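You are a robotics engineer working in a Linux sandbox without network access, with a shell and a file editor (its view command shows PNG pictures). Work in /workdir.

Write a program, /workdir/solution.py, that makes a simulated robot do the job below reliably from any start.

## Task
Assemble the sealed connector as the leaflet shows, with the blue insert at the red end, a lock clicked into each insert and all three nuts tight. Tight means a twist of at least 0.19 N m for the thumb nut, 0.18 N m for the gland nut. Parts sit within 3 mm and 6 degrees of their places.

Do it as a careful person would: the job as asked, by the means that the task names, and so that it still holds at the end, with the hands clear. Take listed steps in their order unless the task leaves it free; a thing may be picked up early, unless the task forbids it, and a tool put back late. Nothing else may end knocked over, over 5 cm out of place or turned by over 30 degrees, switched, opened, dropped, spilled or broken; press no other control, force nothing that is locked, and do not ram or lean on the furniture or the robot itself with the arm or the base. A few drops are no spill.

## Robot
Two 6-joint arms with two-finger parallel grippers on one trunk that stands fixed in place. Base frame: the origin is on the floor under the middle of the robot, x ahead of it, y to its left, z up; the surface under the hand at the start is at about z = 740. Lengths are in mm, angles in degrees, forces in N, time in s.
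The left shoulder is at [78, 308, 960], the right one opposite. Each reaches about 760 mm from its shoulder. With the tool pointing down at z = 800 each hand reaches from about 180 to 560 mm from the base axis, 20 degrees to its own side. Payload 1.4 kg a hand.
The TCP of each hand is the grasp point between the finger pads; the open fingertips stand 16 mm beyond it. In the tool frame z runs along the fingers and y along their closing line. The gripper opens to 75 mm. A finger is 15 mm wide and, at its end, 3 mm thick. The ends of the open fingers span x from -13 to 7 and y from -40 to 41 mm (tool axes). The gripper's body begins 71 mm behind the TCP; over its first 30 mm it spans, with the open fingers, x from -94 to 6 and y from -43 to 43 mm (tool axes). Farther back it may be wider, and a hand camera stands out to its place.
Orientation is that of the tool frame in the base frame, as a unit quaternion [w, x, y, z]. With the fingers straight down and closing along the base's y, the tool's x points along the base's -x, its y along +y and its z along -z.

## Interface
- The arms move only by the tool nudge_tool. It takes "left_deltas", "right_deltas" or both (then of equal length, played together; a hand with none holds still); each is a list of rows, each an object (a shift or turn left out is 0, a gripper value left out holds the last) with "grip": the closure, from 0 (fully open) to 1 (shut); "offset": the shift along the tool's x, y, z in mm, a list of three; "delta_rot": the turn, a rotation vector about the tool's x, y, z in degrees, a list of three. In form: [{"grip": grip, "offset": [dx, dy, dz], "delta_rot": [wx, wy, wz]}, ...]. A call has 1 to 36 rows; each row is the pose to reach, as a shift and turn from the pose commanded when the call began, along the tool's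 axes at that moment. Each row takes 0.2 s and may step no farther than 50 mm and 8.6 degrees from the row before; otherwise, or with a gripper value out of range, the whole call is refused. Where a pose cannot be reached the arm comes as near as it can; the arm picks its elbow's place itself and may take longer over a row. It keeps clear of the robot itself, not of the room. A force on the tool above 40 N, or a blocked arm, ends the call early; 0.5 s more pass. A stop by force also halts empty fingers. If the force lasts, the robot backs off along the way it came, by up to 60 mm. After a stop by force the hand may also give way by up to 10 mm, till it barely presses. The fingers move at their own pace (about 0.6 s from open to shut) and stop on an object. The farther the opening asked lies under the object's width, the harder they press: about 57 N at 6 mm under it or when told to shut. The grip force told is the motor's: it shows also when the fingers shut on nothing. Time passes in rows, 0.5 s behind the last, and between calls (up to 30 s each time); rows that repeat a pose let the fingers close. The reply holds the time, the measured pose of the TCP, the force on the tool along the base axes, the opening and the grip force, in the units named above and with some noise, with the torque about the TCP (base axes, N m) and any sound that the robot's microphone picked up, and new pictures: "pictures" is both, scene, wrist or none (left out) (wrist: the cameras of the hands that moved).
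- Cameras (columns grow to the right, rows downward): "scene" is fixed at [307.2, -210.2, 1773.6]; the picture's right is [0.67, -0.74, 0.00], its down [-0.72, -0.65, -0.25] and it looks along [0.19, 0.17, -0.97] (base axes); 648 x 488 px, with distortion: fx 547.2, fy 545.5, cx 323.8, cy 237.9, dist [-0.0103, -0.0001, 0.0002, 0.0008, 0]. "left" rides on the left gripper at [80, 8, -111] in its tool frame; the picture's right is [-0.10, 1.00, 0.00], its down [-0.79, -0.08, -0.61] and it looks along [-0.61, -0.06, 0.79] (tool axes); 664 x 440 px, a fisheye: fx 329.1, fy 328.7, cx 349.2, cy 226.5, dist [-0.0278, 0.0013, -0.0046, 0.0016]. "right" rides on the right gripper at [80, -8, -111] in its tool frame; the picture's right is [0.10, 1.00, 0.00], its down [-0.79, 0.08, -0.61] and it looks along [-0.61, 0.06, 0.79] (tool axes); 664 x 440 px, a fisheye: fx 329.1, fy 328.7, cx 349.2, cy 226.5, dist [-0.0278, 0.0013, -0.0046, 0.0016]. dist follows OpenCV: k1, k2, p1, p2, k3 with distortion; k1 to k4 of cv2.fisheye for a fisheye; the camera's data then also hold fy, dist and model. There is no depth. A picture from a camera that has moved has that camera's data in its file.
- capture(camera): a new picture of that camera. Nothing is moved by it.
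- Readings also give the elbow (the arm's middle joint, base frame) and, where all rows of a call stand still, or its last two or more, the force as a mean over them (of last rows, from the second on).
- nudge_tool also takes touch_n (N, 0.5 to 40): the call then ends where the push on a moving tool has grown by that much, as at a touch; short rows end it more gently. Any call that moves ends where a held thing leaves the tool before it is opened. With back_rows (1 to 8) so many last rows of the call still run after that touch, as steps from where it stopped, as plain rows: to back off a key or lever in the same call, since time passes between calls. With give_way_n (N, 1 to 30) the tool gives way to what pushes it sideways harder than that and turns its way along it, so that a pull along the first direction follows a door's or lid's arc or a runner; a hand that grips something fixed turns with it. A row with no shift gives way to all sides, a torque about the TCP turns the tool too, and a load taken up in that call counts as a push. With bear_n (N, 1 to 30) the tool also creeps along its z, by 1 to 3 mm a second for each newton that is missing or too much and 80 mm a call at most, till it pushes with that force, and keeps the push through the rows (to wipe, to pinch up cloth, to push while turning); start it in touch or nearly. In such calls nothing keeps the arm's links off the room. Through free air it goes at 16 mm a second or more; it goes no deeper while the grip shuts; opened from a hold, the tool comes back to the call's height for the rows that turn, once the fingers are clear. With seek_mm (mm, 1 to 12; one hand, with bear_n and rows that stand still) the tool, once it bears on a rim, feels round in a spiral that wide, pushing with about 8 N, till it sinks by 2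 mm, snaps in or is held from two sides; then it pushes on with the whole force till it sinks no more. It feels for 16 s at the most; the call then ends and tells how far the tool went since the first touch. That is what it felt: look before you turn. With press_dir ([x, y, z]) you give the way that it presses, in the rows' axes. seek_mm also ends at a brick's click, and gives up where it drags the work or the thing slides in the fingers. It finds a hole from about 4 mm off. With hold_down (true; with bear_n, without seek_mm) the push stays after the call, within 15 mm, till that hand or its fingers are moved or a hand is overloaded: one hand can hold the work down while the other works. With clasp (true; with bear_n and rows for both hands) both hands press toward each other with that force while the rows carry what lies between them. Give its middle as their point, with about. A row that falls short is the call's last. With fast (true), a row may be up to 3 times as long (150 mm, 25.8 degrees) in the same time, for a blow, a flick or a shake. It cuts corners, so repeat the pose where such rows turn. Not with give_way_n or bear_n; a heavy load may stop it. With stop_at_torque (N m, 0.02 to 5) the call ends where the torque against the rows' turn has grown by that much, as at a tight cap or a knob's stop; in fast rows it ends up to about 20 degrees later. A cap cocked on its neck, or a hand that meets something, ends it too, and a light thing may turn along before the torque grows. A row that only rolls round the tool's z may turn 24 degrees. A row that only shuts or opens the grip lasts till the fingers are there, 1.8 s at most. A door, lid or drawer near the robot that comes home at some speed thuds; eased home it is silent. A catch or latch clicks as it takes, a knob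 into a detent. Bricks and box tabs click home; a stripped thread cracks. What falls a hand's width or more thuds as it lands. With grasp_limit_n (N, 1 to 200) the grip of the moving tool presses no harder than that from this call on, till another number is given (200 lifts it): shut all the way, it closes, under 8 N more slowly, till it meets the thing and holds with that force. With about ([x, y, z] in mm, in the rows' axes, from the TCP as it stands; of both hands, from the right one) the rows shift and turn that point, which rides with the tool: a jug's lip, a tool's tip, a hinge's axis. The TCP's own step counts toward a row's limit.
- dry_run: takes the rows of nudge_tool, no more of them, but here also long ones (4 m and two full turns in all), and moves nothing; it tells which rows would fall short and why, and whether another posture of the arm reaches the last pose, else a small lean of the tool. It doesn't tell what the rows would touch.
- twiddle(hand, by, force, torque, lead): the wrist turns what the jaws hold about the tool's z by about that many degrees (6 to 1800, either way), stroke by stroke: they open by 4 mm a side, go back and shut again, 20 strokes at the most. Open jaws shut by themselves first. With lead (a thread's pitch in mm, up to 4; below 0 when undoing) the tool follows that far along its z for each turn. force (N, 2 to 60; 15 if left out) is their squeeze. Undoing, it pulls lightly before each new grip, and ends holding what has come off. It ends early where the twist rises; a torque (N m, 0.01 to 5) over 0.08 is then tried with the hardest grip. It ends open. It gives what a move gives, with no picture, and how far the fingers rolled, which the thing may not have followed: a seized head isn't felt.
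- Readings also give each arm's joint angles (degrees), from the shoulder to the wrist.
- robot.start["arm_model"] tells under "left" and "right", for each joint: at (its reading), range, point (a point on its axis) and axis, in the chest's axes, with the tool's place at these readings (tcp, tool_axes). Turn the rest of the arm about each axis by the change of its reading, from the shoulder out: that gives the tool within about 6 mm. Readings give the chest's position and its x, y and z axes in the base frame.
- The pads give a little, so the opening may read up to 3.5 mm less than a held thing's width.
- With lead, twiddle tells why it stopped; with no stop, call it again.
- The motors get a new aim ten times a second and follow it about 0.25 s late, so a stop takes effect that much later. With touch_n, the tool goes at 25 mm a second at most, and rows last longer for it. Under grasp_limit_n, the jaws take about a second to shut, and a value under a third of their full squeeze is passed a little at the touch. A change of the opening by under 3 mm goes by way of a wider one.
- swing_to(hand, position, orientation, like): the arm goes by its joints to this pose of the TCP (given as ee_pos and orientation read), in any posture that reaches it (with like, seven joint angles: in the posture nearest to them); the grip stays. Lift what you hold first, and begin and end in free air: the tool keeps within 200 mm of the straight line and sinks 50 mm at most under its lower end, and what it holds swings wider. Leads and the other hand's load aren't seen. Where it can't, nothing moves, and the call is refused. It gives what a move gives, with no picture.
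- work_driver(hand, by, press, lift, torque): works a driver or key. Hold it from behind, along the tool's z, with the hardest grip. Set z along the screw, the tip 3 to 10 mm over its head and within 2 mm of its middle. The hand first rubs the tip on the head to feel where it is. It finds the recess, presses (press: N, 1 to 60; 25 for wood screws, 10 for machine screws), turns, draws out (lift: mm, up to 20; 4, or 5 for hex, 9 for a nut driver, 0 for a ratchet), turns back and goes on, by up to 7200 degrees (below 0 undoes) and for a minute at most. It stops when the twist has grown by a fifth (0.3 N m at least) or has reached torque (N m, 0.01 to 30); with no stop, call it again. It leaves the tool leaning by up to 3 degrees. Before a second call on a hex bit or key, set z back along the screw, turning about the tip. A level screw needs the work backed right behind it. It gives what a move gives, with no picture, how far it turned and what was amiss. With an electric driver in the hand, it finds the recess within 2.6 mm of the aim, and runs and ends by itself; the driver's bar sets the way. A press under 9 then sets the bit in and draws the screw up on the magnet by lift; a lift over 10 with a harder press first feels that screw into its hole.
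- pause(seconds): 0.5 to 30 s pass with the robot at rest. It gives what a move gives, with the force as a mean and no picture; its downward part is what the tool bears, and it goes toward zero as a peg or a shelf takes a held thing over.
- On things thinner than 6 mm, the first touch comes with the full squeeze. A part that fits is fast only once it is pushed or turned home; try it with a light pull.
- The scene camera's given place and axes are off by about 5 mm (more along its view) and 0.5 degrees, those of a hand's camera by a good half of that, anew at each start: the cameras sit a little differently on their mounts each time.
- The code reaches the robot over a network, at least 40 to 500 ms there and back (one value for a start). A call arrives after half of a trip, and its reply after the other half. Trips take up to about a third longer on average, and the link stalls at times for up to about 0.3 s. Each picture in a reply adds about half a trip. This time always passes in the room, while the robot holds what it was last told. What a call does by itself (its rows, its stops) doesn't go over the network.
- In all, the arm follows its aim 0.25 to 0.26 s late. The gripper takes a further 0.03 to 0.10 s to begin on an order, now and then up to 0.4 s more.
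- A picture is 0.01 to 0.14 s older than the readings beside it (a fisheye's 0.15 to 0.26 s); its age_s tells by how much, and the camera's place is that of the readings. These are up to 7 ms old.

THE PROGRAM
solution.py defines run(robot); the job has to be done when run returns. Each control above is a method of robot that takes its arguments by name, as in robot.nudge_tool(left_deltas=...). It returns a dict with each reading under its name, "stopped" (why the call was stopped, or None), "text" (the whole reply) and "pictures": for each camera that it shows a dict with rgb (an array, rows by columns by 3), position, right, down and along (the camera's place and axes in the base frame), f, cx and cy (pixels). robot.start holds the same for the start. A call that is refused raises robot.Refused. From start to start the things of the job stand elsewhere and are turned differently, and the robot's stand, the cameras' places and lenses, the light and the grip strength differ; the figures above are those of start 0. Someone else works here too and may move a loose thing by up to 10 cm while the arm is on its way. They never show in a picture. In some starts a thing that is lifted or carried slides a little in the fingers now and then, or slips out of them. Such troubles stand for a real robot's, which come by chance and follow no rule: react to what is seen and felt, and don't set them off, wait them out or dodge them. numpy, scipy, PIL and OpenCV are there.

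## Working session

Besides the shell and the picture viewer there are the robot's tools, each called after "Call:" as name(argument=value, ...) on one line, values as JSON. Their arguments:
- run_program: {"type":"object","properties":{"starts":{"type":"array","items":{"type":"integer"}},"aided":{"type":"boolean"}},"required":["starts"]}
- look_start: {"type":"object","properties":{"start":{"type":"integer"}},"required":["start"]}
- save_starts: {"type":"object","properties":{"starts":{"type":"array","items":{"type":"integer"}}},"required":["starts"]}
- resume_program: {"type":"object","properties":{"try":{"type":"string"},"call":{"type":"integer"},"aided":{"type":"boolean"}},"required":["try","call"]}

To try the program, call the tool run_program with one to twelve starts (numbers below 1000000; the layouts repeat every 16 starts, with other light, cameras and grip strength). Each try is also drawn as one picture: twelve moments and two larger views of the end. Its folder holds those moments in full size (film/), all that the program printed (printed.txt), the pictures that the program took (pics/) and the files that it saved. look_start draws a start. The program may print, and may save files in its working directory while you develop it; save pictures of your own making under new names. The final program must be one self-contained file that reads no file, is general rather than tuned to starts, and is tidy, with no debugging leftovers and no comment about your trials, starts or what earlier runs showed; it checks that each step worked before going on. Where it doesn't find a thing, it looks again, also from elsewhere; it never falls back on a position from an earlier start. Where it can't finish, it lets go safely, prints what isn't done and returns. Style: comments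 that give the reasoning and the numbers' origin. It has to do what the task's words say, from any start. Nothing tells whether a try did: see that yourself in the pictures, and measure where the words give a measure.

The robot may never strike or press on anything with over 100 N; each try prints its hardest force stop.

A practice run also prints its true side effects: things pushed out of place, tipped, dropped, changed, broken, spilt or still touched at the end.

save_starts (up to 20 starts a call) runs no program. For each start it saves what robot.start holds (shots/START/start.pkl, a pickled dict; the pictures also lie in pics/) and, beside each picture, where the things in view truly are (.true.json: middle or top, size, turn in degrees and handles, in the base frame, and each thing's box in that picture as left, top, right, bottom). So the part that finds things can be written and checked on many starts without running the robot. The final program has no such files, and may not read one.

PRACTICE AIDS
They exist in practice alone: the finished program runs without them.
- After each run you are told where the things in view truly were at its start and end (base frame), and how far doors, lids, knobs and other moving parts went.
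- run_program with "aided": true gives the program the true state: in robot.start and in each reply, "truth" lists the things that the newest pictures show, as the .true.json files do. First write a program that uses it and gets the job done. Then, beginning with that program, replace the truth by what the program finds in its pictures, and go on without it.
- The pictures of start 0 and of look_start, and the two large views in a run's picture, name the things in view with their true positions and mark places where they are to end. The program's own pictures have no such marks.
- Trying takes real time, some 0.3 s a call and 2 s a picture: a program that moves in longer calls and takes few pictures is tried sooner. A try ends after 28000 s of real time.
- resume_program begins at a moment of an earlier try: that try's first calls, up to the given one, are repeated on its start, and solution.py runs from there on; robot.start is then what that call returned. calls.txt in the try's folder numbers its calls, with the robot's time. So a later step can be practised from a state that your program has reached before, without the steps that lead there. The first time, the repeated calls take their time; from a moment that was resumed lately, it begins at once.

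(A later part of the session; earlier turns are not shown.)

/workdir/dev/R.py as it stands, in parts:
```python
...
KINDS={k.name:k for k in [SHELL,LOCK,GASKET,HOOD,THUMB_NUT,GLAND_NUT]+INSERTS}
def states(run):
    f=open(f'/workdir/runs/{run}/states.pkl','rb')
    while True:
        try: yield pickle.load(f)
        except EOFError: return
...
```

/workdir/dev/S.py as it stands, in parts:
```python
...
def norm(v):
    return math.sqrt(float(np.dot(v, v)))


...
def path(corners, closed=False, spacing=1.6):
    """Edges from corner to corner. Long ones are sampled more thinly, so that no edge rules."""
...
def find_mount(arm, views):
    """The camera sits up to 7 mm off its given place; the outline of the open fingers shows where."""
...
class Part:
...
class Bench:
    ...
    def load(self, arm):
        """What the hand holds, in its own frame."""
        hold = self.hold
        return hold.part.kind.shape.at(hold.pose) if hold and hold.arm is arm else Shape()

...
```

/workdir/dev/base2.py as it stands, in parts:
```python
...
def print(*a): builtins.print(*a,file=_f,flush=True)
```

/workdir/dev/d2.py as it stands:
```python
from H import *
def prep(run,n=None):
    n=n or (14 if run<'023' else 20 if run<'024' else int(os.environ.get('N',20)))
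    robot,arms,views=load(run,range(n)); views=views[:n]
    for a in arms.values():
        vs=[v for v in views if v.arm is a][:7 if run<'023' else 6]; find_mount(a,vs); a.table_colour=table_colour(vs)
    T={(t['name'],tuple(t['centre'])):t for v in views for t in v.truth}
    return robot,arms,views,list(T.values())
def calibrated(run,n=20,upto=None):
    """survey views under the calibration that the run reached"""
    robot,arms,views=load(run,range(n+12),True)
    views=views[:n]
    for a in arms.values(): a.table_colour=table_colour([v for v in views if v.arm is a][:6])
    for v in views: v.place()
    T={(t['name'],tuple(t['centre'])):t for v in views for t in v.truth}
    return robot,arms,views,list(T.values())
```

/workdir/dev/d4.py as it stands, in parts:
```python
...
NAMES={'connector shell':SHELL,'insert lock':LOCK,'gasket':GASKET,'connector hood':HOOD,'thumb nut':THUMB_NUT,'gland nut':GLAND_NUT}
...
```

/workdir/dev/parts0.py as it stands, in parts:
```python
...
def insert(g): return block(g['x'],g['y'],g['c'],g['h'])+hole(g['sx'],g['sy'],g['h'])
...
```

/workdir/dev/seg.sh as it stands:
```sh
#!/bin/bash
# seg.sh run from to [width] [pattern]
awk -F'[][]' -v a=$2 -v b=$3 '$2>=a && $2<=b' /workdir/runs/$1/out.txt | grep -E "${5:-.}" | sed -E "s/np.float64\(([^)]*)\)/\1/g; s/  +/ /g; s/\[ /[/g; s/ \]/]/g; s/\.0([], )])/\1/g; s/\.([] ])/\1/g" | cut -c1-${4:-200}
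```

View /tmp/a.png

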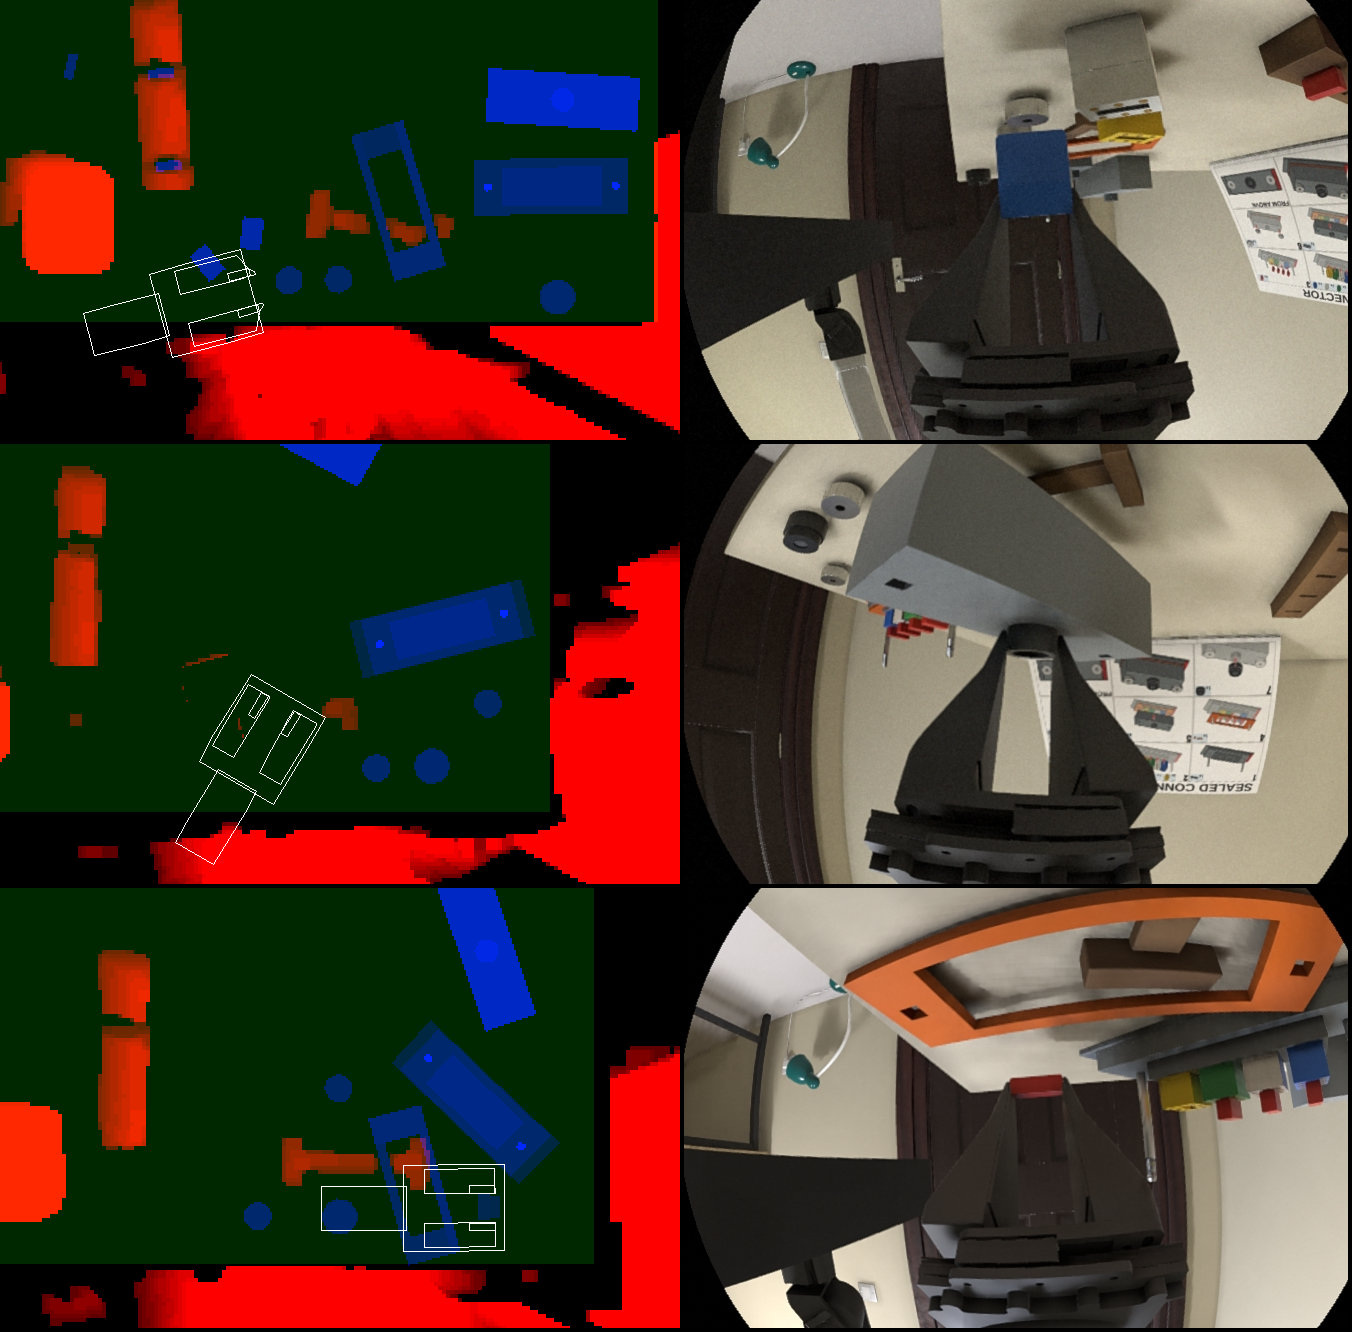

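```bash
cd /workdir/dev; export OMP_NUM_THREADS=1; cat > /tmp/t.py <<'E'
import sys,re; sys.path.insert(0,'/workdir/dev')
from R import *
from d4 import NAMES
from d2 import prep
for s in (16,17,18,20,22,25,26,27,28,29,30,31):
    r=f'032_start{s}'; st=next(states(r)); robot,arms,views=load(r,range(20)); views=views[:20]
    T={(t['name'],tuple(t['centre'])):t for v in views for t in v.truth}; T=[t for t in T.values() if t['name'] in NAMES]
    sc=[round(find_mount(a,[v for v in views if v.arm is a][:6]),2) for a in arms.values()]
    E=[]
    for n,p in [('shell',st['shell'])]+st['parts']:
        m=Part(KINDS[n],p).middle; c=[t for t in T if NAMES[t['name']].name==n]; t=min(c,key=lambda t:norm(m-t['centre'])); E.append(m-t['centre'])
    E=np.array(E); print(s,sc,len(E),np.median(E,0).round(1),'spread',np.linalg.norm(E-np.median(E,0),axis=1).round().astype(int),[e[:6].round(1).tolist() for e in st['errors']])
E
python /tmp/t.py; ./seg.sh 032_start27 225 300 170 "[A-Z]{3}" | head -50
```

```text
16 [0.97, 0.96] 14 [ 7.5 -0.9 -0. ] spread [1 1 1 0 0 0 1 2 1 1 1 2 2 1] [[-0.1, 1.5, -0.2, -0.5, 0.6, 1.9], [0.1, 0.1, -0.8, -2.8, 0.2, -1.2]]
17 [0.97, 0.97] 14 [-5.3 -0.7  0. ] spread [0 1 0 0 0 1 1 1 0 1 0 0 1 0] [[0.4, 0.6, -1.2, 2.1, 1.5, -0.1], [0.4, 0.3, -1.5, 3.1, 1.4, -2.0]]
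18 [0.96, 0.96] 14 [-13.7  -0.9   0. ] spread [1 1 1 1 1 1 0 0 6 1 1 0 1 2] [[-0.1, 0.1, -1.1, 6.5, -0.6, -1.6], [0.2, -0.1, -1.2, 3.0, 0.2, 2.0]]
20 [0.98, 0.97] 14 [-1.4 -1.2 -0. ] spread [1 0 0 1 1 0 1 2 0 0 0 1 1 5] [[0.1, 0.3, -0.2, 0.3, -0.1, -1.9], [0.1, 0.2, -1.0, 0.9, 0.3, -3.0]]
22 [0.97, 0.98] 14 [ 2.6 -3.8  0. ] spread [0 1 0 1 1 0 2 2 0 0 1 1 1 2] [[0.7, 0.1, -0.2, -0.2, 1.2, 3.7], [0.8, 0.4, -0.7, -0.6, 3.4, 2.5]]
25 [0.98, 0.97] 14 [-1.7  3.8  0. ] spread [ 0  1  0  1  0  1  4  1  2  2  6  2 23  2] [[-0.2, 1.2, -2.1, 5.4, 0.2, -1.0], [0.2, 0.6, -1.2, -1.7, -1.3, 2.0]]
26 [0.98, 0.97] 14 [1.4 0.6 0. ] spread [1 1 1 1 0 1 1 0 0 1 0 0 2 0] [[-0.3, 0.6, -1.6, 2.1, -1.1, -2.2], [-0.0, 0.2, -1.1, -1.0, -0.4, 0.6]]
27 [0.96, 0.98] 14 [-5.9  1.7  0. ] spread [1 2 0 1 1 2 0 2 1 0 1 1 1 1] [[-0.1, 0.3, -0.9, 2.1, 0.7, 1.2], [-0.1, 0.2, -0.8, 1.9, -1.5, -1.8]]
28 [0.97, 0.96] 14 [-3.2 -2.   0.1] spread [0 1 0 1 0 1 1 1 2 1 8 1 1 2] [[0.1, -0.0, -0.3, 2.9, -1.1, 2.7], [0.3, 0.2, -0.8, -0.4, 0.7, 3.5]]
29 [0.97, 0.54] 13 [-14.5  -5.    0.2] spread [1 2 1 1 2 2 1 1 2 2 1 1 4] [[0.1, 0.6, -1.2, 1.7, -0.7, -0.4], [-0.3, -0.2, 0.1, 5.7, 0.3, -1.7]]
30 [0.97, 0.97] 14 [ 0.3 -2.2 -0.1] spread [1 1 1 1 1 0 2 1 1 1 1 3 0 3] [[-0.0, 0.4, -0.4, 2.6, -0.7, -2.6], [0.3, 0.6, -0.8, -1.5, 1.9, 0.4]]
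31 [0.98, 0.95] 14 [11.6  3.2 -0. ] spread [ 0  1  0  0  0 26  1  0  1  2  0  4 31  2] [[0.3, -0.4, -0.5, -1.9, 1.0, -1.2], [0.3, -0.2, -0.4, -2.6, -0.6, 1.2]]
[225] SHELL 0.78 645 [2.6 3.3 -0.2 -0.1 -0 1.3] [423 -107] -73
[225] INSPECT lock 0.87 71 [-0 -0.1 2 -0 0.3 0] TRUE [419, -78, 783] yaw 108 tilt 0 foot 773.0
[235] PRESSED [2.2 0.3 -1.7 0.3 0.7 0.2] [-0.2 -0.1 18.4] [0, 0]
[237] SHELL 0.73 796 [0.6 -0.6 0.4 0.2 0.5 -0.3] [427 -109] -71
[237] INSPECT lock 0.95 76 [-0.1 -0 2.2 -0.1 0.3 -0.1] TRUE [419, -78, 783] yaw 108 tilt 0 foot 773.0
[237] SETBACK fit the lock the lock stands 2 mm too high 
[238] CONFIRM shell 0.82 [0.2 -1.2 -0.2 -0.1 -0.3 0.3] TRUE [431, -112, 780] yaw -72 tilt 0 foot 740.0
[238] TASK fit the lock 1
[238] PICK lock right cost 2 pitch 5 w 24 at [415 -76 774] 1 to [414 -76 772] -71
[239] CONFIRM lock 0.39 [-1.1 0 0 -0 0.4 0.1] TRUE [419, -78, 783] yaw 108 tilt 0 foot 773.0
[243] HUNT lock [(0.35, 656, 17, 745, 0), (0.21, 622, -2, 756, 0)]
[245] HUNT lock [(0.35, 656, 16, 740, 0), (0.27, 634, -5, 754, 0)]
[260] HUNT lock []
[260] SETBACK fit the lock no lock was found 
[261] CONFIRM shell 0.78 [-1.2 -1.9 0.7 -0.2 -0.1 0.1] TRUE [431, -112, 780] yaw -72 tilt 0 foot 740.0
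[261] TASK fit the lock 2
[261] PICK lock right cost 2.1 pitch 10 w 24 at [294 106 740] 0 to [412 -75 772] 109
[263] CONFIRM lock 0.91 [2.3 -1.3 1.2 -0.1 -0.1 0.5] TRUE [300, 105, 750] yaw -35 tilt 0 foot 740.0
[269] HAND 0.8 0.8 60 [-0.9 -0.1 -0.1] [0 0.2 -0] 22.9
[271] HAND 0.83 0.83 60 [-0.1 -0 0.2] [0.1 0.1 -0] 22.9
[271] SHELL 0.72 656 [2.8 1.3 -1.2 -0.3 0.2 -0.3] [423 -109] -71
[272] HAND 0.82 0.81 60 [0 0 0.1] [0.1 0.3 -0] 22.9
[272] SHELL 0.74 686 [-0 -0.4 -0.5 -0.1 -0 0.1] [425 -112] -72
[277] ENTER [1 1] [1.3, 1.8, 2.5, 2.6] 2.8 0.1 -1.4 [-1.8 0.7 27.7]
[279] HAND 0.82 0.82 60 [-0.3 0.1 0.2] [0 -0.4 0] 22.9
[279] SHELL 0.69 711 [-2 1.2 0.2 -0.3 0.2 0] [424 -112] -72
[280] HAND 0.81 0.81 60 [-0 0 0.1] [-0.1 0.2 0.2] 22.9
[280] SHELL 0.71 666 [2.2 -0 -0 0.3 -0.4 -0.1] [424 -110] -72
[285] ENTER [1 1] [1.2, 1.8, 2.4, 2.7] 3.2 -1 -1.7 [-1.9 1.1 28.4]
[287] HAND 0.74 0.75 60 [0.2 -0.2 -0.2] [0 1.3 -0] 22.9
[287] SHELL 0.67 763 [-1.6 5.2 1.1 0.7 0.7 0.1] [423 -112] -72
[288] HAND 0.82 0.81 60 [0.2 0.2 -0.2] [-0.1 0.7 0.1] 22.9
[288] SHELL 0.67 751 [1.1 -0.5 -1 -0.2 -0.5 -0.2] [428 -109] -71
[293] ENTER [-1 -1] [1.7, 1.4, 2.2, 3.1] 4.8 -0.2 3.4 [-1.3 -0.7 26.5]
[295] HAND 0.84 0.84 60 [-0.3 0.1 0.4] [-0 -1.2 0] 22.9
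[295] SHELL 0.78 658 [0.9 -6.9 0.4 -0.6 0 0.2] [431 -109] -72
[296] HAND 0.83 0.82 60 [-0.1 0 0.2] [-0 -0.4 0.1] 22.9
[296] SHELL 0.71 676 [-0.2 1 -0.8 0.1 0.1 0] [424 -112] -72
```

```bash
cd /workdir; ls; wc -l src/*.py; cat src/a_geom.py src/b_arm.py
```

```text
dev
pics
runs
shots
solution.py
src
start0
   108 src/a_geom.py
   177 src/b_arm.py
   127 src/c_model.py
    96 src/d_parts.py
   271 src/e_view.py
    83 src/f_calib.py
   233 src/g_find.py
   131 src/h_plan.py
   142 src/i_look.py
   272 src/j_carry.py
   374 src/k_job.py
    40 src/z_dbg.py
  2054 total
import collections
import contextlib
import copy
import functools
import itertools
import math

import cv2
import numpy as np
from scipy.optimize import least_squares
from scipy.spatial import ConvexHull

TABLE = 740.0   # height of the work surface in the base frame, from the task


class Setback(Exception):
    """A step did not work; the job looks again and tries once more."""


# ---------------------------------------------------------------- geometry
# Poses are 4 x 4 matrices; lengths are in mm and angles in degrees.

def rot(*vector):
    return cv2.Rodrigues(np.radians(np.array(vector, float).ravel()))[0]


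def rotvec(R):
    """The rotation vector of R, by way of the quaternion, which stays exact near a half turn."""
    (a, b, c), (d, e, f), (g, h, i) = R[:3, :3]
    K = np.array([[1 + a + e + i, h - f, c - g, d - b], [h - f, 1 + a - e - i, b + d, c + g],
                  [c - g, b + d, 1 - a + e - i, f + h], [d - b, c + g, f + h, 1 - a - e + i]])
    q = K[K.diagonal().argmax()]
    q = q if q[0] >= 0 else -q
    size = norm(q[1:])
    return q[1:] * (math.degrees(2 * math.atan2(size, q[0])) / max(size, 1e-12))


def norm(v):
    return math.sqrt(float(np.dot(v, v)))


def frame(R=None, p=(0, 0, 0)):
    T = np.eye(4)
    if R is not None:
        T[:3, :3] = R
    T[:3, 3] = p
    return T


def shift(x, y, z):
    return frame(None, (x, y, z))


def turn(x, y, z):
    return frame(rot(x, y, z))


def inv(T):
    return frame(T[:3, :3].T, -T[:3, :3].T @ T[:3, 3])


def apply(T, points):
    return np.asarray(points, float) @ T[:3, :3].T + T[:3, 3]


def twist(x):
    return frame(rot(x[3:]), x[:3])


def untwist(T):
    return np.r_[T[:3, 3], rotvec(T)]


def gap(A, B):
    """Distance and angle between two poses."""
    return norm(A[:3, 3] - B[:3, 3]), norm(rotvec(A[:3, :3].T @ B[:3, :3]))


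def between(A, B, share):
    R = A[:3, :3] @ rot(share * rotvec(A[:3, :3].T @ B[:3, :3]))
    return frame(R, A[:3, 3] + share * (B[:3, 3] - A[:3, 3]))


def raised(T, height):
    return shift(0, 0, height) @ T


def on_table(x, y, yaw):
    return frame(rot(0, 0, yaw), (x, y, TABLE))


def heading(T):
    return math.degrees(math.atan2(T[1, 0], T[0, 0]))


def lean(T):
    return math.degrees(math.acos(min(1.0, max(-1.0, T[2, 2]))))


def quarters(T):
    """0 for a part that stands, 1 for one that lies, 2 for one that is upside down."""
    return round(lean(T) / 90)


def downward(yaw, pitch=0.0, roll=0.0):
    """Tool orientation with the fingers down; a positive pitch points them away from the camera."""
    return rot(0, 0, yaw) @ rot(0, -pitch, 0) @ rot(roll, 0, 0) @ np.diag([-1.0, 1.0, -1.0])


# ---------------------------------------------------------------- arms
# Link lengths, worked out from robot.start["arm_model"]: first axis to shoulder, upper arm,
# forearm, wrist link, and the TCP as seen from where the last two axes cross.
SHOULDER, UPPER_ARM, FOREARM, WRIST = 20.0, 264.0, 252.3, 74.0
TCP_OFFSET = np.array([44.0, 0.0, 166.3])
ELBOW_ZERO = 13.76   # the elbow's reading with the arm straight
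JOINTS = [0, 1, 3, 4, 5, 6]   # the third of the seven readings is a dummy
# What dry_run keeps the hand out of: the front (x) and top (z) of the robot's stand, and the
# radius of an arm's own foot.
STAND, COLUMN = (168.0, 880.0), 70.0


class Arm:
    """One arm. Its poses are true ones: the readings, corrected by the errors that calibration finds.

    errors: six joint offsets, a shift of the whole arm, and a twist of the hand on its wrist.
    mount: the camera's pose in the hand.
    """

    def __init__(self, robot, side):
        self.robot, self.side = robot, side
        self.sign = 1 if side == "right" else -1
        model = robot.start["arm_model"][side]
        self.base = np.array(robot.start["chest position"]) + [*model["point"][0][:2], 0.0]
        self.low, self.high = np.array(model["range"])[JOINTS].T
        self.clicks, self.table_colour = 0, None
        self.correct(np.zeros(15))
        self.read(robot.start)
        self.aim = self.reading
        self.mount = inv(self.reading) @ camera_frame(robot.start["pictures"][side])

    def correct(self, errors):
        self.errors = errors
        self.before, self.after = shift(*errors[6:9]), twist(errors[9:])
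        self.undo = inv(self.before), inv(self.after)

    def forward(self, q):
        s = self.sign
        T = frame(rot(0, 0, s * q[0]), self.base) @ frame(rot(0, q[1], 0), (SHOULDER, 0, 0))
        T = T @ frame(rot(0, q[2] - ELBOW_ZERO, 0), (0, 0, UPPER_ARM))
        T = T @ frame(rot(0, q[3] + ELBOW_ZERO, 0), (0, 0, FOREARM))
        T = T @ frame(rot(s * (q[4] - 90), 0, 0), (0, 0, WRIST))
        return T @ turn(0, 0, s * q[5]) @ frame(None, TCP_OFFSET)

    def inverse(self, T):
        """Joint angles for a tool pose (elbow up), and how much farther the arm could stretch."""
        wx, wy, wz = T[:3, 3] - T[:3, :3] @ TCP_OFFSET - self.base
        (xx, _, zx), (xy, _, zy), (xz, _, zz) = T[:3, :3].tolist()
        swing = math.atan2(wy, wx)
        c, s = math.cos(swing), math.sin(swing)
        out = math.asin(max(-1.0, min(1.0, zy * c - zx * s)))
        link = math.atan2(zx * c + zy * s, zz) % math.tau
        r = math.hypot(wx, wy) - SHOULDER - WRIST * math.sin(link)
        h = wz - WRIST * math.cos(link)
        span = math.hypot(r, h)
        cosine = (span ** 2 - UPPER_ARM ** 2 - FOREARM ** 2) / (2 * UPPER_ARM * FOREARM)
        bend = math.acos(max(-1.0, min(1.0, cosine)))
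        upper = math.atan2(r, h) - math.atan2(FOREARM * math.sin(bend),
                                              UPPER_ARM + FOREARM * math.cos(bend))
        roll = math.atan2((xy * c - xx * s) / max(math.cos(out), 1e-6),
                          (xx * c + xy * s) * math.cos(link) - xz * math.sin(link))
        q = np.degrees([self.sign * swing, upper, bend, link - upper - bend,
                        math.pi / 2 - self.sign * out, self.sign * roll])
        return q + [0, 0, ELBOW_ZERO, -ELBOW_ZERO, 0, 0], UPPER_ARM + FOREARM - span

    def place_of(self, q):
        """Where the hand truly is when the motors read q."""
        return self.before @ self.forward(q + self.errors[:6]) @ self.after

    def joints(self, T):
        q, stretch = self.inverse(self.undo[0] @ T @ self.undo[1])
        return q - self.errors[:6], stretch

    def slack(self, T):
        """Least room left at T: mm of stretch or to the robot, degrees to a joint's end."""
        q, stretch = self.joints(T)
        slack = min(stretch, (q - self.low).min(), (self.high - q).min())
        if T[0, 3] > 400:
            return slack
        x, y, z = apply(T, HAND_BULK).T
        return min(slack, np.maximum(x - STAND[0], z - STAND[1]).min(),
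                   np.hypot(x - self.base[0], y - self.base[1]).min() - COLUMN)

    def within_reach(self, T):
        """T or a pose near it: drawn in where the arm is too short, and off the joints' ends."""
        while self.joints(T)[1] < 2 and norm((self.base - T[:3, 3])[:2]) > 250:
            T = shift(*(self.base - T[:3, 3]) * [0.01, 0.01, 0]) @ T
        return self.place_of(np.clip(self.joints(T)[0], self.low + 2, self.high - 2))

    def true_pose(self, reading):
        return self.place_of(self.inverse(reading)[0])

    def as_read(self, T):
        return self.forward(self.joints(T)[0])

    @property
    def pose(self):
        return self.true_pose(self.reading)

    def read(self, reply):
        w, x, y, z = reply[self.side + "_orientation"]
        size = math.sqrt(x * x + y * y + z * z)
        R = rot(np.array([x, y, z]) / size * math.degrees(2 * math.atan2(size, w)))
        self.reading = frame(R, reply[self.side + "_ee_pos"])
        self.opening = reply[self.side + "_grip_width"]
        self.force = np.array(reply.get(self.side + "_mean force", reply[self.side + "_wrist_force"]))
        self.torque = reply[self.side + "_ft_torque"][2]
        heard = "".join(line for line in reply["text"].splitlines() if line.startswith("heard"))
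        self.clicks += heard.count("snap") - heard.count("pop")   # a lock takes, or comes undone
        self.reply = reply

    def send(self, poses, opening=None, look=False, **options):
        """Play true poses as rows. Returns whether all were played to their end."""
        rows = []
        for T in poses:
            step = untwist(inv(self.aim) @ self.as_read(T))
            rows.append({"offset": step[:3].tolist(), "delta_rot": step[3:].tolist()})
            if opening is not None:
                rows[-1]["grip"] = float(np.clip(1 - opening / FULL_OPENING, 0, 1))
        if look:
            options["pictures"] = "wrist"
        self.read(self.robot.nudge_tool(**{self.side + "_deltas": rows}, **options))
        whole = not self.reply["stopped"] and "out of reach" not in self.reply["text"]
        log(self.side[0], len(rows), 'at', self.pose[:3, 3].round(1), 'err', untwist(inv(frame(None, poses[-1][:3, 3])) @ self.pose @ frame(poses[-1][:3, :3].T)).round(1), 'F', self.force.round(1), 'w', self.opening, {k: v for k, v in options.items() if k != 'pictures'} or '', extra(self.reply))  # DBG
        self.aim = self.as_read(poses[-1]) if whole else self.reading
        return whole

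    def follow(self, poses, opening=None, look=False, **options):
        """Like send, for any number of poses. A picture lags by up to 0.26 s, so rest before it."""
        poses = list(poses) + [poses[-1]] * look
        while len(poses) > 18:   # 18 rows of 8 degrees stay under a half turn
            if not self.send(poses[:18], opening, **options):
                return False
            poses = poses[18:]
        return self.send(poses, opening, look, **options)

    def line(self, T, pace=25.0, rest=0, **options):
        """Straight to T, by at most pace mm a row.

        Rows count from the last command, which friction and load keep a little off the hand.
        Counting from the reading instead carries that gap along, and so cancels it.
        """
        self.aim, start = self.reading, self.pose
        distance, angle = gap(start, T)
        count = max(1, math.ceil(max(distance / pace, angle / 7.0)))
        return self.follow([between(start, T, (i + 1) / count) for i in range(count)] + [T] * rest,
                           **options)

    def arc(self, A, B, pace=40.0):
        """Poses from A to B along a straight line in the joints, which is in reach throughout."""
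        a, b = self.joints(A)[0], self.joints(B)[0]
        for count in itertools.count(max(1, math.ceil(gap(A, B)[0] / pace))):
            poses = [self.place_of(a + (b - a) * i / count) for i in range(count + 1)]
            steps = np.array([gap(P, Q) for P, Q in zip(poses, poses[1:])])
            if (steps.max(0) <= (pace, 8.0)).all():
                return poses[1:]

    def stay(self, rows=1, **options):
        self.aim = self.reading
        return self.send([self.pose] * rows, **options)

    def seek(self, width):
        """Bear on a rim, feel round for the hole and sink into it."""
        down = (inv(self.reading) @ self.as_read(raised(self.pose, -10)))[:3, 3]
        self.stay(2, bear_n=8, seek_mm=width, press_dir=(down / norm(down)).tolist())
        self.aim = self.reading

    def picture(self):
        """What the hand's camera sees now: from the last reply if that holds it, else taken anew."""
        data = self.reply["pictures"].get(self.side) if self.reply is not self.robot.start else None
        if data is None:
            data = self.robot.capture(camera=self.side)["pictures"][self.side]
        view = View(data, self)
        keep(view, self)  # DBG
        return view
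```

```bash
cd /workdir; cat src/k_job.py
```

```text
# ---------------------------------------------------------------- fitting
# The arms are good to about 1 mm, but inserts and locks have 0.3 mm of play. So they go in as a
# person would put them in blind: one corner first, slid into the hole's corner, then set upright.
# half: half widths of the body; nose: length of the narrower tip; depth: how far it goes in;
# tilt and margin: lean, and distance from the walls at first, along x and y; dip: first depth.
Entry = collections.namedtuple("Entry", "half nose depth tilt margin dip")
INSERT_ENTRY = Entry((9.42, 14.89), 2.6, 20.0, (16, 12), (2.0, 2.0), 4.0)
LOCK_ENTRY = Entry((2.42, 10.0), 2.0, 10.5, (18, 12), (1.6, 2.0), 2.5)
PUSH = 15.0   # N: three times what a lock takes
# start: height of a nut's foot over its seat where its thread takes; firm: the twist to read, in N m.
# A thumb nut's twist rises by 0.01 N m a degree. The gland nut's rises to 0.22, and then it is home.
# The readings err by up to 0.15 N m, hence the margins over the 0.19 and 0.18 that are asked for.
Thread = collections.namedtuple("Thread", "start pitch firm")
THREADS = {THUMB_NUT: Thread(6.0, 1.0, 0.35), GLAND_NUT: Thread(5.0, 1.5, 0.48)}
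STROKE = 156.0   # degrees of a stroke: the wrist rolls 236 in all, the rest is for tightening


def cornered(entry, side, beyond, z, lean_x=1.0, lean_y=1.0):
    """A plug's pose from its hole's rim, with its leading corner beyond the hole's by that much."""
    corner = np.multiply(side, entry.half)
    return (shift(*corner + np.multiply(side, beyond), z) @ turn(-side[1] * entry.tilt[1] * lean_y, 0, 0)
            @ turn(0, side[0] * entry.tilt[0] * lean_x, 0) @ shift(*-corner, -entry.nose))


def settle(arm, T, **options):
    """Friction leaves each joint short; coming to T always from the same side makes that repeat."""
    q, run_up = arm.joints(T)[0], np.array([1, -1, -1, 1, 1.2, 1.5])
    arm.aim, start = arm.reading, arm.place_of(q + run_up)
    arm.follow(arm.arc(arm.pose, start, 15) + [start, arm.place_of(q + run_up / 2), T, T], **options)


class Job(Carrier):
    proud = 0.0   # how far the nut that was put on last still stands over its seat

    def assemble(self):
        """Returns what is left undone."""
        tasks = [("find the parts", self.survey)]
        for kind, seat in STEPS:
            if kind is GASKET:
                tasks.append(("click the locks home", self.latch))
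            tasks.append((f"fit the {kind.name}", functools.partial(self.fit, kind, seat)))
            if kind in THREADS:
                tasks.append((f"tighten the {kind.name}", functools.partial(self.screw, kind, seat)))
        while tasks and self.persist(*tasks[0], 8, self.recover):
            del tasks[0]
        self.persist("let go", self.free_hand, 3)
        for arm in self.arms:
            self.persist(f"withdraw the {arm.side} arm", functools.partial(self.park, arm), 2)
        return [name for name, _ in tasks]

    def persist(self, name, task, attempts, recover=None):
        for attempt in range(attempts):
            try:
                if attempt and recover and self.main:
                    recover()
                log('TASK', name, attempt)  # DBG
                task()
                return True
            except (Setback, ValueError, self.arms[0].robot.Refused) as trouble:
                print(f"{name}: {trouble}")
                log('SETBACK', name, trouble, traceback.format_exc() if not isinstance(trouble, Setback) else '')  # DBG
                snapshot(self)  # DBG
        return False

    def recover(self):
        if not (self.hold and self.hold.part is self.shell):
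            for view in self.look(self.hold.arm if self.hold else self.main, self.shell.pose[:3, 3], 250):
                self.confirm(self.shell, view)
        self.free_hand()

    def fit(self, kind, seat):
        self.fetch(kind, seat)
        part = self.hold.part
        if kind in dict(PLUGS):
            self.plug(seat, LOCK_ENTRY if kind is LOCK else INSERT_ENTRY)
        else:
            self.thread(seat)
        part.pose, loose = self.hold.place, THREADS[kind].start if kind in THREADS else 0
        proud = self.inspect(self.release(90 if kind in dict(COVERS) else 35), kind, seat, loose)
        if kind in dict(PLUGS) and proud > 1.5:
            proud = self.inspect(self.press(kind, seat), kind, seat)
        if proud > loose + 2:
            part.pose = self.shell.pose @ raised(seat, proud)
            raise Setback(f"the {kind.name} stands {proud:.0f} mm too high")
        self.parts.remove(part)
        self.proud = loose
        if not loose:
            self.join(kind, seat)

    def latch(self):
        """While fewer locks have been heard to take than there are, each in turn is pressed."""
        seats = [seat for kind, seat in PLUGS if kind is LOCK]
        for seat in seats:
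            if sum(arm.clicks for arm in self.arms) < len(seats):
                self.see_shell(self.press(LOCK, seat))

    def join(self, kind, seat):
        whole = self.shell.kind = copy.copy(self.shell.kind)
        whole.shape, whole.tint, whole.holds = whole.shape + kind.shape.at(seat), MIXED, SHELL.holds[:3]

    def fetch(self, kind, seat):
        """Take a part so that it can go to its seat; one that lies badly is first set down elsewhere."""
        for detours in range(10):
            # One that an earlier attempt has left over the seat has to be taken out first.
            astray = [part for part in self.parts
                      if part.kind is kind and norm((part.pose - self.shell.pose @ seat)[:2, 3]) < 12]
            if not astray and kind not in (HOOD, THUMB_NUT, GLAND_NUT):
                self.bring_shell()
            if not any(part.kind is kind for part in self.parts):
                self.parts.append(self.hunt(kind))
            choices = [(part, self.picks(part)) for part in astray or self.parts if part.kind is kind]
            part, picks, move = min(((*choice, self.fitting(kind, seat, choice[1])) for choice in choices),
                                    key=lambda choice: (choice[2].cost, choice[1][0][0] if choice[1] else math.inf))
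            if move.cost > 20 and not astray and self.hardship(part) > self.hardship(part, self.shell) + 15:
                self.stage(self.shell, self.parts)   # the connector keeps the hand from the part
                continue
            detour = self.staging(part, picks) if move.cost > 8 else move
            direct = move.cost <= detour.cost + 8 + 3 * detours
            if self.pick(part, move if direct else detour):
                if direct:
                    self.hold.pose = self.hold.pose @ turn(0, 0, heading(self.shell.pose) - heading(move.goal))
                    return
                self.put(detour.goal)
        raise Setback(f"no good grip on the {kind.name} was found")

    def fitting(self, kind, seat, picks):
        """The cheapest way straight to the seat. Plugs want an upright hand across their length."""
        shell, plug = self.shell, kind in dict(PLUGS)

        def surcharge(grip, goal):
            points = apply(inv(shell.pose) @ goal @ grip.pose, np.vstack([hand_skin(grip.width + 2), grip.skin]))
            if shell.kind.shape.distance(points).min() < 0.3:
                return math.inf
            return (max(0, grip.pitch - (10 if plug else 25)) / 4) ** 2 + 40 * plug * grip.rank

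        goals = [shell.pose @ seat @ turn(0, 0, yaw) for yaw in kind.turns]
        return cheapest(picks, {arm: [(4 * (arm is not self.main), goal) for goal in goals] for arm in self.arms},
                        surcharge)

    def see_shell(self, view, others=Shape(), added=Shape()):
        level = on_table(*self.shell.pose[:2, 3], heading(self.shell.pose))
        for slide in (4, 9):   # it slides on the table when a plug is pushed into a corner
            fit = locate(view, self.shell.kind.shape + added, level, [slide, slide, 2.5, 0.7, 0.7, slide / 2],
                         others=others)
            log('SHELL', round(fit.score, 2), fit.seen, untwist(inv(self.shell.pose) @ fit.pose).round(1), self.shell.pose[:2, 3].round(), round(heading(self.shell.pose)))  # DBG
            if fit.score > 0.5:
                self.shell.pose = fit.pose
                return
        raise Setback("the shell is not where it was")

    def measure(self):
        """Part and shell in one picture: the arm's errors drop out of the way from one to the other."""
        view = self.hold.arm.picture()
        self.watch(view)
        self.see_shell(view, self.load(self.hold.arm).at(view.hand))

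    def inspect(self, view, kind, seat, likely=0.0):
        """How far a part stands over its seat. Where the picture given leaves doubt, more are taken."""
        shell = self.shell
        more = (view for yaw in (50, -50) for view in self.look(self.main, (shell.pose @ seat)[:3, 3], 200, yaw))
        for view in itertools.chain([view], more):
            with contextlib.suppress(Setback):   # the part may hide the shell, so both are first fitted as one
                self.see_shell(view, added=kind.shape.at(raised(seat, likely)))
                fit = max((Fit([view], kind.shape, shell.pose @ raised(seat, height), [0.3, 0.3, 3, 0.7, 0.7, 0.5],
                               axes=shell.pose[:3, :3], others=shell.shape, windows=(3.5, 2.5, 2, 1.5))
                           for height in range(0, 18, 3)), key=lambda fit: fit.score)
                log('INSPECT', kind.name, round(fit.score, 2), fit.seen, untwist(inv(shell.pose @ seat) @ fit.pose).round(1), truth(view, Part(kind, fit.pose)))  # DBG
                if fit.score > 0.5:
                    return (inv(shell.pose @ seat) @ fit.pose)[2, 3]
        raise Setback(f"the {kind.name} is not at its seat")

    def plug(self, seat, entry):
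        hold, arm, rim = self.hold, self.hold.arm, raised(seat, entry.depth)
        inside, dip = -np.array(entry.margin), entry.dip

        def tool(side, *how):
            return hold.tool(self.shell.pose @ rim @ cornered(entry, side, *how))

        def depth():
            return (inv(self.shell.pose @ rim) @ hold.place)[2, 3]

        def awkward(side):
            T, body = tool(side, inside, -dip), hold.part.kind.shape.skin(4)
            points = np.vstack([hand_skin(arm.opening + 1), apply(hold.pose, body[body[:, 2] > 12])])
            home = apply(inv(self.shell.pose), self.home)[:2]   # the shell is dragged toward the corner
            return (strain(arm, T, 25) - side @ home / 20
                    + 99 * (self.shell.shape.distance(apply(T, points)).min() < 1))

        sides = sorted(np.array([(1, 1), (1, -1), (-1, 1), (-1, -1)]), key=awkward)
        self.travel(arm, tool(sides[0], inside, 18))
        for side in sides[:1] * 2 + sides[:1 + (awkward(sides[1]) < 20)][::-1] * 2:
            arm.line(tool(side, inside, 14), look=True)
            self.measure()
            settle(arm, tool(side, inside, 5), look=True)
            self.measure()
            settle(arm, tool(side, inside, 4))
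            clicks = arm.clicks
            # The aim goes 7 to 9 mm beyond the walls, which takes the 2 to 3 N that friction eats.
            arm.follow([tool(side, inside, z) for z in np.linspace(4, -dip, 5)[1:]]
                       + [tool(side, inside + (7 - inside) * min(1, i / 7), -dip) for i in range(1, 9)])
            arm.follow([tool(side, (9 - 2 * k, 7), k - dip - 1, k, 1) for k in (0.8, 0.6, 0.4, 0.2, 0, -0.12)])
            arm.follow([tool(side, (7 + 2 * k, 9 - 2 * k), k - dip - 2, -0.1, k)
                        for k in (0.8, 0.6, 0.4, 0.2, 0, -0.15, -0.15)])
            x, y = (inv(self.shell.pose @ rim) @ hold.place)[:2, 3]   # the shell has slid along by this
            self.shell.pose = self.shell.pose @ shift(x, y, 0)
            T = tool(side, (0, 0), -dip - 3, 0, 0)
            arm.follow([tool(side, (2, 2), -dip - 2, 0, 0), T, T])
            log('ENTER', side, [round(awkward(s), 1) for s in sides], (inv(self.shell.pose @ rim) @ hold.place)[2, 3].round(1) + entry.nose, round(x, 1), round(y, 1), arm.force.round(1))  # DBG
            if depth() + entry.nose < -dip - 1:
                sink = max(0, entry.depth - entry.nose - dip - 7)
                arm.follow([raised(T, -z) for z in np.linspace(0, sink, 4)[1:]])
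                bear(arm, T, PUSH, sink, sink + 20)
                log('PUSHED', (inv(self.shell.pose @ seat) @ hold.place)[2, 3].round(1), arm.force.round(1), [a.clicks for a in self.arms])  # DBG
                if entry is INSERT_ENTRY or arm.clicks > clicks or depth() > -entry.depth - 3.5:
                    return   # a lock that sinks too far without a click has missed its slot
            arm.follow([tool(side, (0, 0), z, 0, 0) for z in np.linspace(depth() + entry.nose, 16, 7)[1:]])
        raise Setback(f"the {hold.part.kind.name} does not go in")

    def press(self, kind, seat):
        """Push a plug home with the shut fingertips. Returns a picture."""
        arm, top = self.main, self.shell.pose @ raised(seat, kind.size[2] + 16)
        T = min((top @ frame(downward(yaw)) @ shift(-PAD[0], 0, 0) for yaw in (0, 180)),
                key=lambda T: strain(arm, T, 40))
        self.travel(arm, raised(T, 25), opening=0)
        arm.line(raised(T, 15), pace=5)
        bear(arm, raised(T, 15), PUSH, most=30)
        log('PRESSED', untwist(inv(T) @ arm.pose).round(1), arm.force.round(1), [a.clicks for a in self.arms])  # DBG
        arm.follow([raised(T, 5), raised(T, 15)])
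        arm.line(raised(T, 30), opening=50, rest=2, look=True)
        return arm.picture()

    def thread(self, seat):
        """Lower the held part over the studs or the hood's neck, where it has about 1 mm of play."""
        hold, arm, kind = self.hold, self.hold.arm, self.hold.part.kind
        top = COVERS[1][1][2, 3] + HOOD.size[2] if kind is GLAND_NUT else STUD_TOP
        end = seat[2, 3] - 3 + (THREADS[kind].start if kind in THREADS else 0)

        def tool(z, y=0):
            return hold.tool(self.shell.pose @ shift(seat[0, 3], y, z))

        def place():
            return (inv(self.shell.pose) @ hold.place)[:3, 3] - [seat[0, 3], 0, 0]

        def sight():
            if kind is HOOD:   # it hides the shell under it, so look from either side and take the mean
                seen = []
                for y in [y for y in (65, -65) if arm.slack(tool(top + 20, y)) > 2] or [0]:
                    self.travel(arm, tool(top + 20, y), look=True)
                    self.measure()
                    seen.append(self.shell.pose)
                self.shell.pose = between(seen[0], seen[-1], 0.5)
                self.travel(arm, tool(top + 20))
                settle(arm, tool(top + 4))
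            else:
                self.travel(arm, tool(top + 18), look=True)
                self.measure()
                settle(arm, tool(top + 4), look=True)
                self.measure()

        for attempt in range(8):
            sight()
            # What looking leaves of the errors repeats, so later attempts go round the place seen.
            self.shell.pose = self.shell.pose @ shift(*rot(0, 0, 137.5 * attempt) @ [1.2 * (attempt > 1), 0, 0])
            for _ in range(3):
                settle(arm, tool(top + 4))
                if norm(place()[:2]) < 0.7:
                    break
            aim = top + 4
            while aim > end and (place()[2] < aim + 2.3 or arm.force[2] < 2):
                step = min(aim - end, 12 if end + 12 < aim < 58 else 3)   # the studs thicken at about 67
                aim -= step
                arm.follow([tool(aim + step / 2), tool(aim), tool(aim)])
                log('DOWN', round(aim, 1), place().round(1), arm.force.round(1))  # DBG
            if hold.firm and place()[2] > end + 5.5:
                arm.seek(7 if attempt % 2 else 4)
                log('SEEK', attempt, place().round(1), arm.force.round(1))  # DBG
            if hold.firm and place()[2] < end + 5.5:
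                self.shell.pose = self.shell.pose @ shift(*place()[:2], 0)   # it slides along
                return
            arm.line(raised(arm.pose, top + 20 - place()[2]), pace=8)
            if not hold.firm:
                break
        raise Setback(f"the {kind.name} does not go down")

    def screw(self, kind, seat):
        """Turn a nut down stroke by stroke and tighten it.

        The hand bears on the nut meanwhile, so that the table's friction holds the connector still.
        """
        arm, opening, thread = self.main, kind.size[0] + 14, THREADS[kind]

        def upright(shell, yaw):
            return shell @ raised(seat, self.proud + kind.floor + 17) @ frame(downward(yaw))

        def follow_shell():
            self.see_shell(arm.picture(), added=kind.shape.at(raised(seat, self.proud)))

        first = min(range(0, 360, 2), key=lambda yaw: abs(arm.joints(upright(self.shell.pose, yaw))[0][5] + 100))
        # What calibration leaves of the arm's errors changes with the roll, so look at three rolls.
        seen = []
        for share in (1, 0.5, 0):
            T = raised(upright(self.shell.pose, first - STROKE * share), 14)
            if seen:
                arm.aim = arm.reading
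                arm.follow(arm.arc(arm.pose, T), look=True)
            else:
                self.travel(arm, T, opening=opening, look=True)
            follow_shell()
            seen.append(self.shell.pose @ seat)
        drift = np.polyfit((1, 0.5, 0), [untwist(inv(seen[-1]) @ pose) for pose in seen], 2)

        def tool(share):
            error = seat @ twist([share * share, share, 0] @ drift) @ inv(seat)
            return upright(self.shell.pose @ error, first - STROKE * share)

        def turned():
            angle = first - heading(inv(self.shell.pose) @ arm.pose @ frame(downward(0).T))
            return ((angle + 60) % 360 - 60) / STROKE

        arm.line(tool(0), pace=7)
        sink, tight = 0.0, False
        for _ in range(round(1.5 * 360 * thread.start / thread.pitch / STROKE)):
            arm.line(tool(0), opening=opening)
            arm.follow([tool(0)], opening=0)
            if abs(arm.opening - kind.size[0] + 1.5) > 3.5:
                arm.stay(1, opening=opening)
                raise Setback(f"the fingers did not close on the {kind.name}")
            sink = max(0, sink - 2)
            arm.follow([raised(tool(0), -sink * share) for share in (0.5, 1, 1)])
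            sink = bear(arm, tool(0), 13, sink)
            rows = 36 if self.proud < thread.pitch else 20   # slowly near the end, as a stop takes effect late
            free = arm.send([raised(tool(share), -sink - 0.5 * share) for share in np.arange(1, rows + 1) / rows],
                            stop_at_torque=0.15)
            log('STROKE', round(self.proud, 1), sink, round(turned(), 2), arm.force.round(1), arm.torque, arm.opening)  # DBG
            tight = not free and self.tighten(tool, turned(), sink, thread.firm)
            share = turned()
            arm.follow([arm.pose, tool(share)])
            arm.follow([tool(share)], opening=opening)
            self.proud = max(0, self.proud - thread.pitch * share * STROKE / 360)
            arm.send([tool(back) for back in np.linspace(share, 0, 12)[1:]] + [tool(0)], fast=True, look=True)
            if tight:
                break
            follow_shell()
        if not tight or self.inspect(arm.picture(), kind, seat, self.proud) > 2:
            raise Setback(f"the {kind.name} does not get tight at its seat")
        self.join(kind, seat)

    def tighten(self, tool, share, sink, firm):
        """On from the first resistance in small steps, bearing down harder, till the twist is firm.

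        As a second proof the nut has to go on by 26 degrees, unless it is plainly home before.
        """
        arm, twists = self.main, [0.0]
        arm.follow([raised(tool(share), -sink)] * 2)
        sink = bear(arm, tool(share), 25, sink, 24)
        for angle in range(2, 90, 2):
            T = tool(share + angle / STROKE)
            if arm.slack(T) < 1 or not arm.follow([raised(T, -sink)] * 2):
                break
            twists.append(arm.torque)
            if twists[-1] > 0.55 or angle >= 26 and min(twists[-2:]) > firm:
                log('TIGHTEN', round(share, 2), angle, arm.force.round(1), twists[1:])  # DBG
                return True
        log('TIGHTEN no', round(share, 2), arm.force.round(1), twists[1:])  # DBG
        return False


def run(robot):
    robot = Spy(robot)  # DBG
    undone = Job(robot).assemble()
    print("Not done: " + "; ".join(undone) if undone else "The connector is assembled and its nuts are tight.")
    log('END', undone)  # DBG
```

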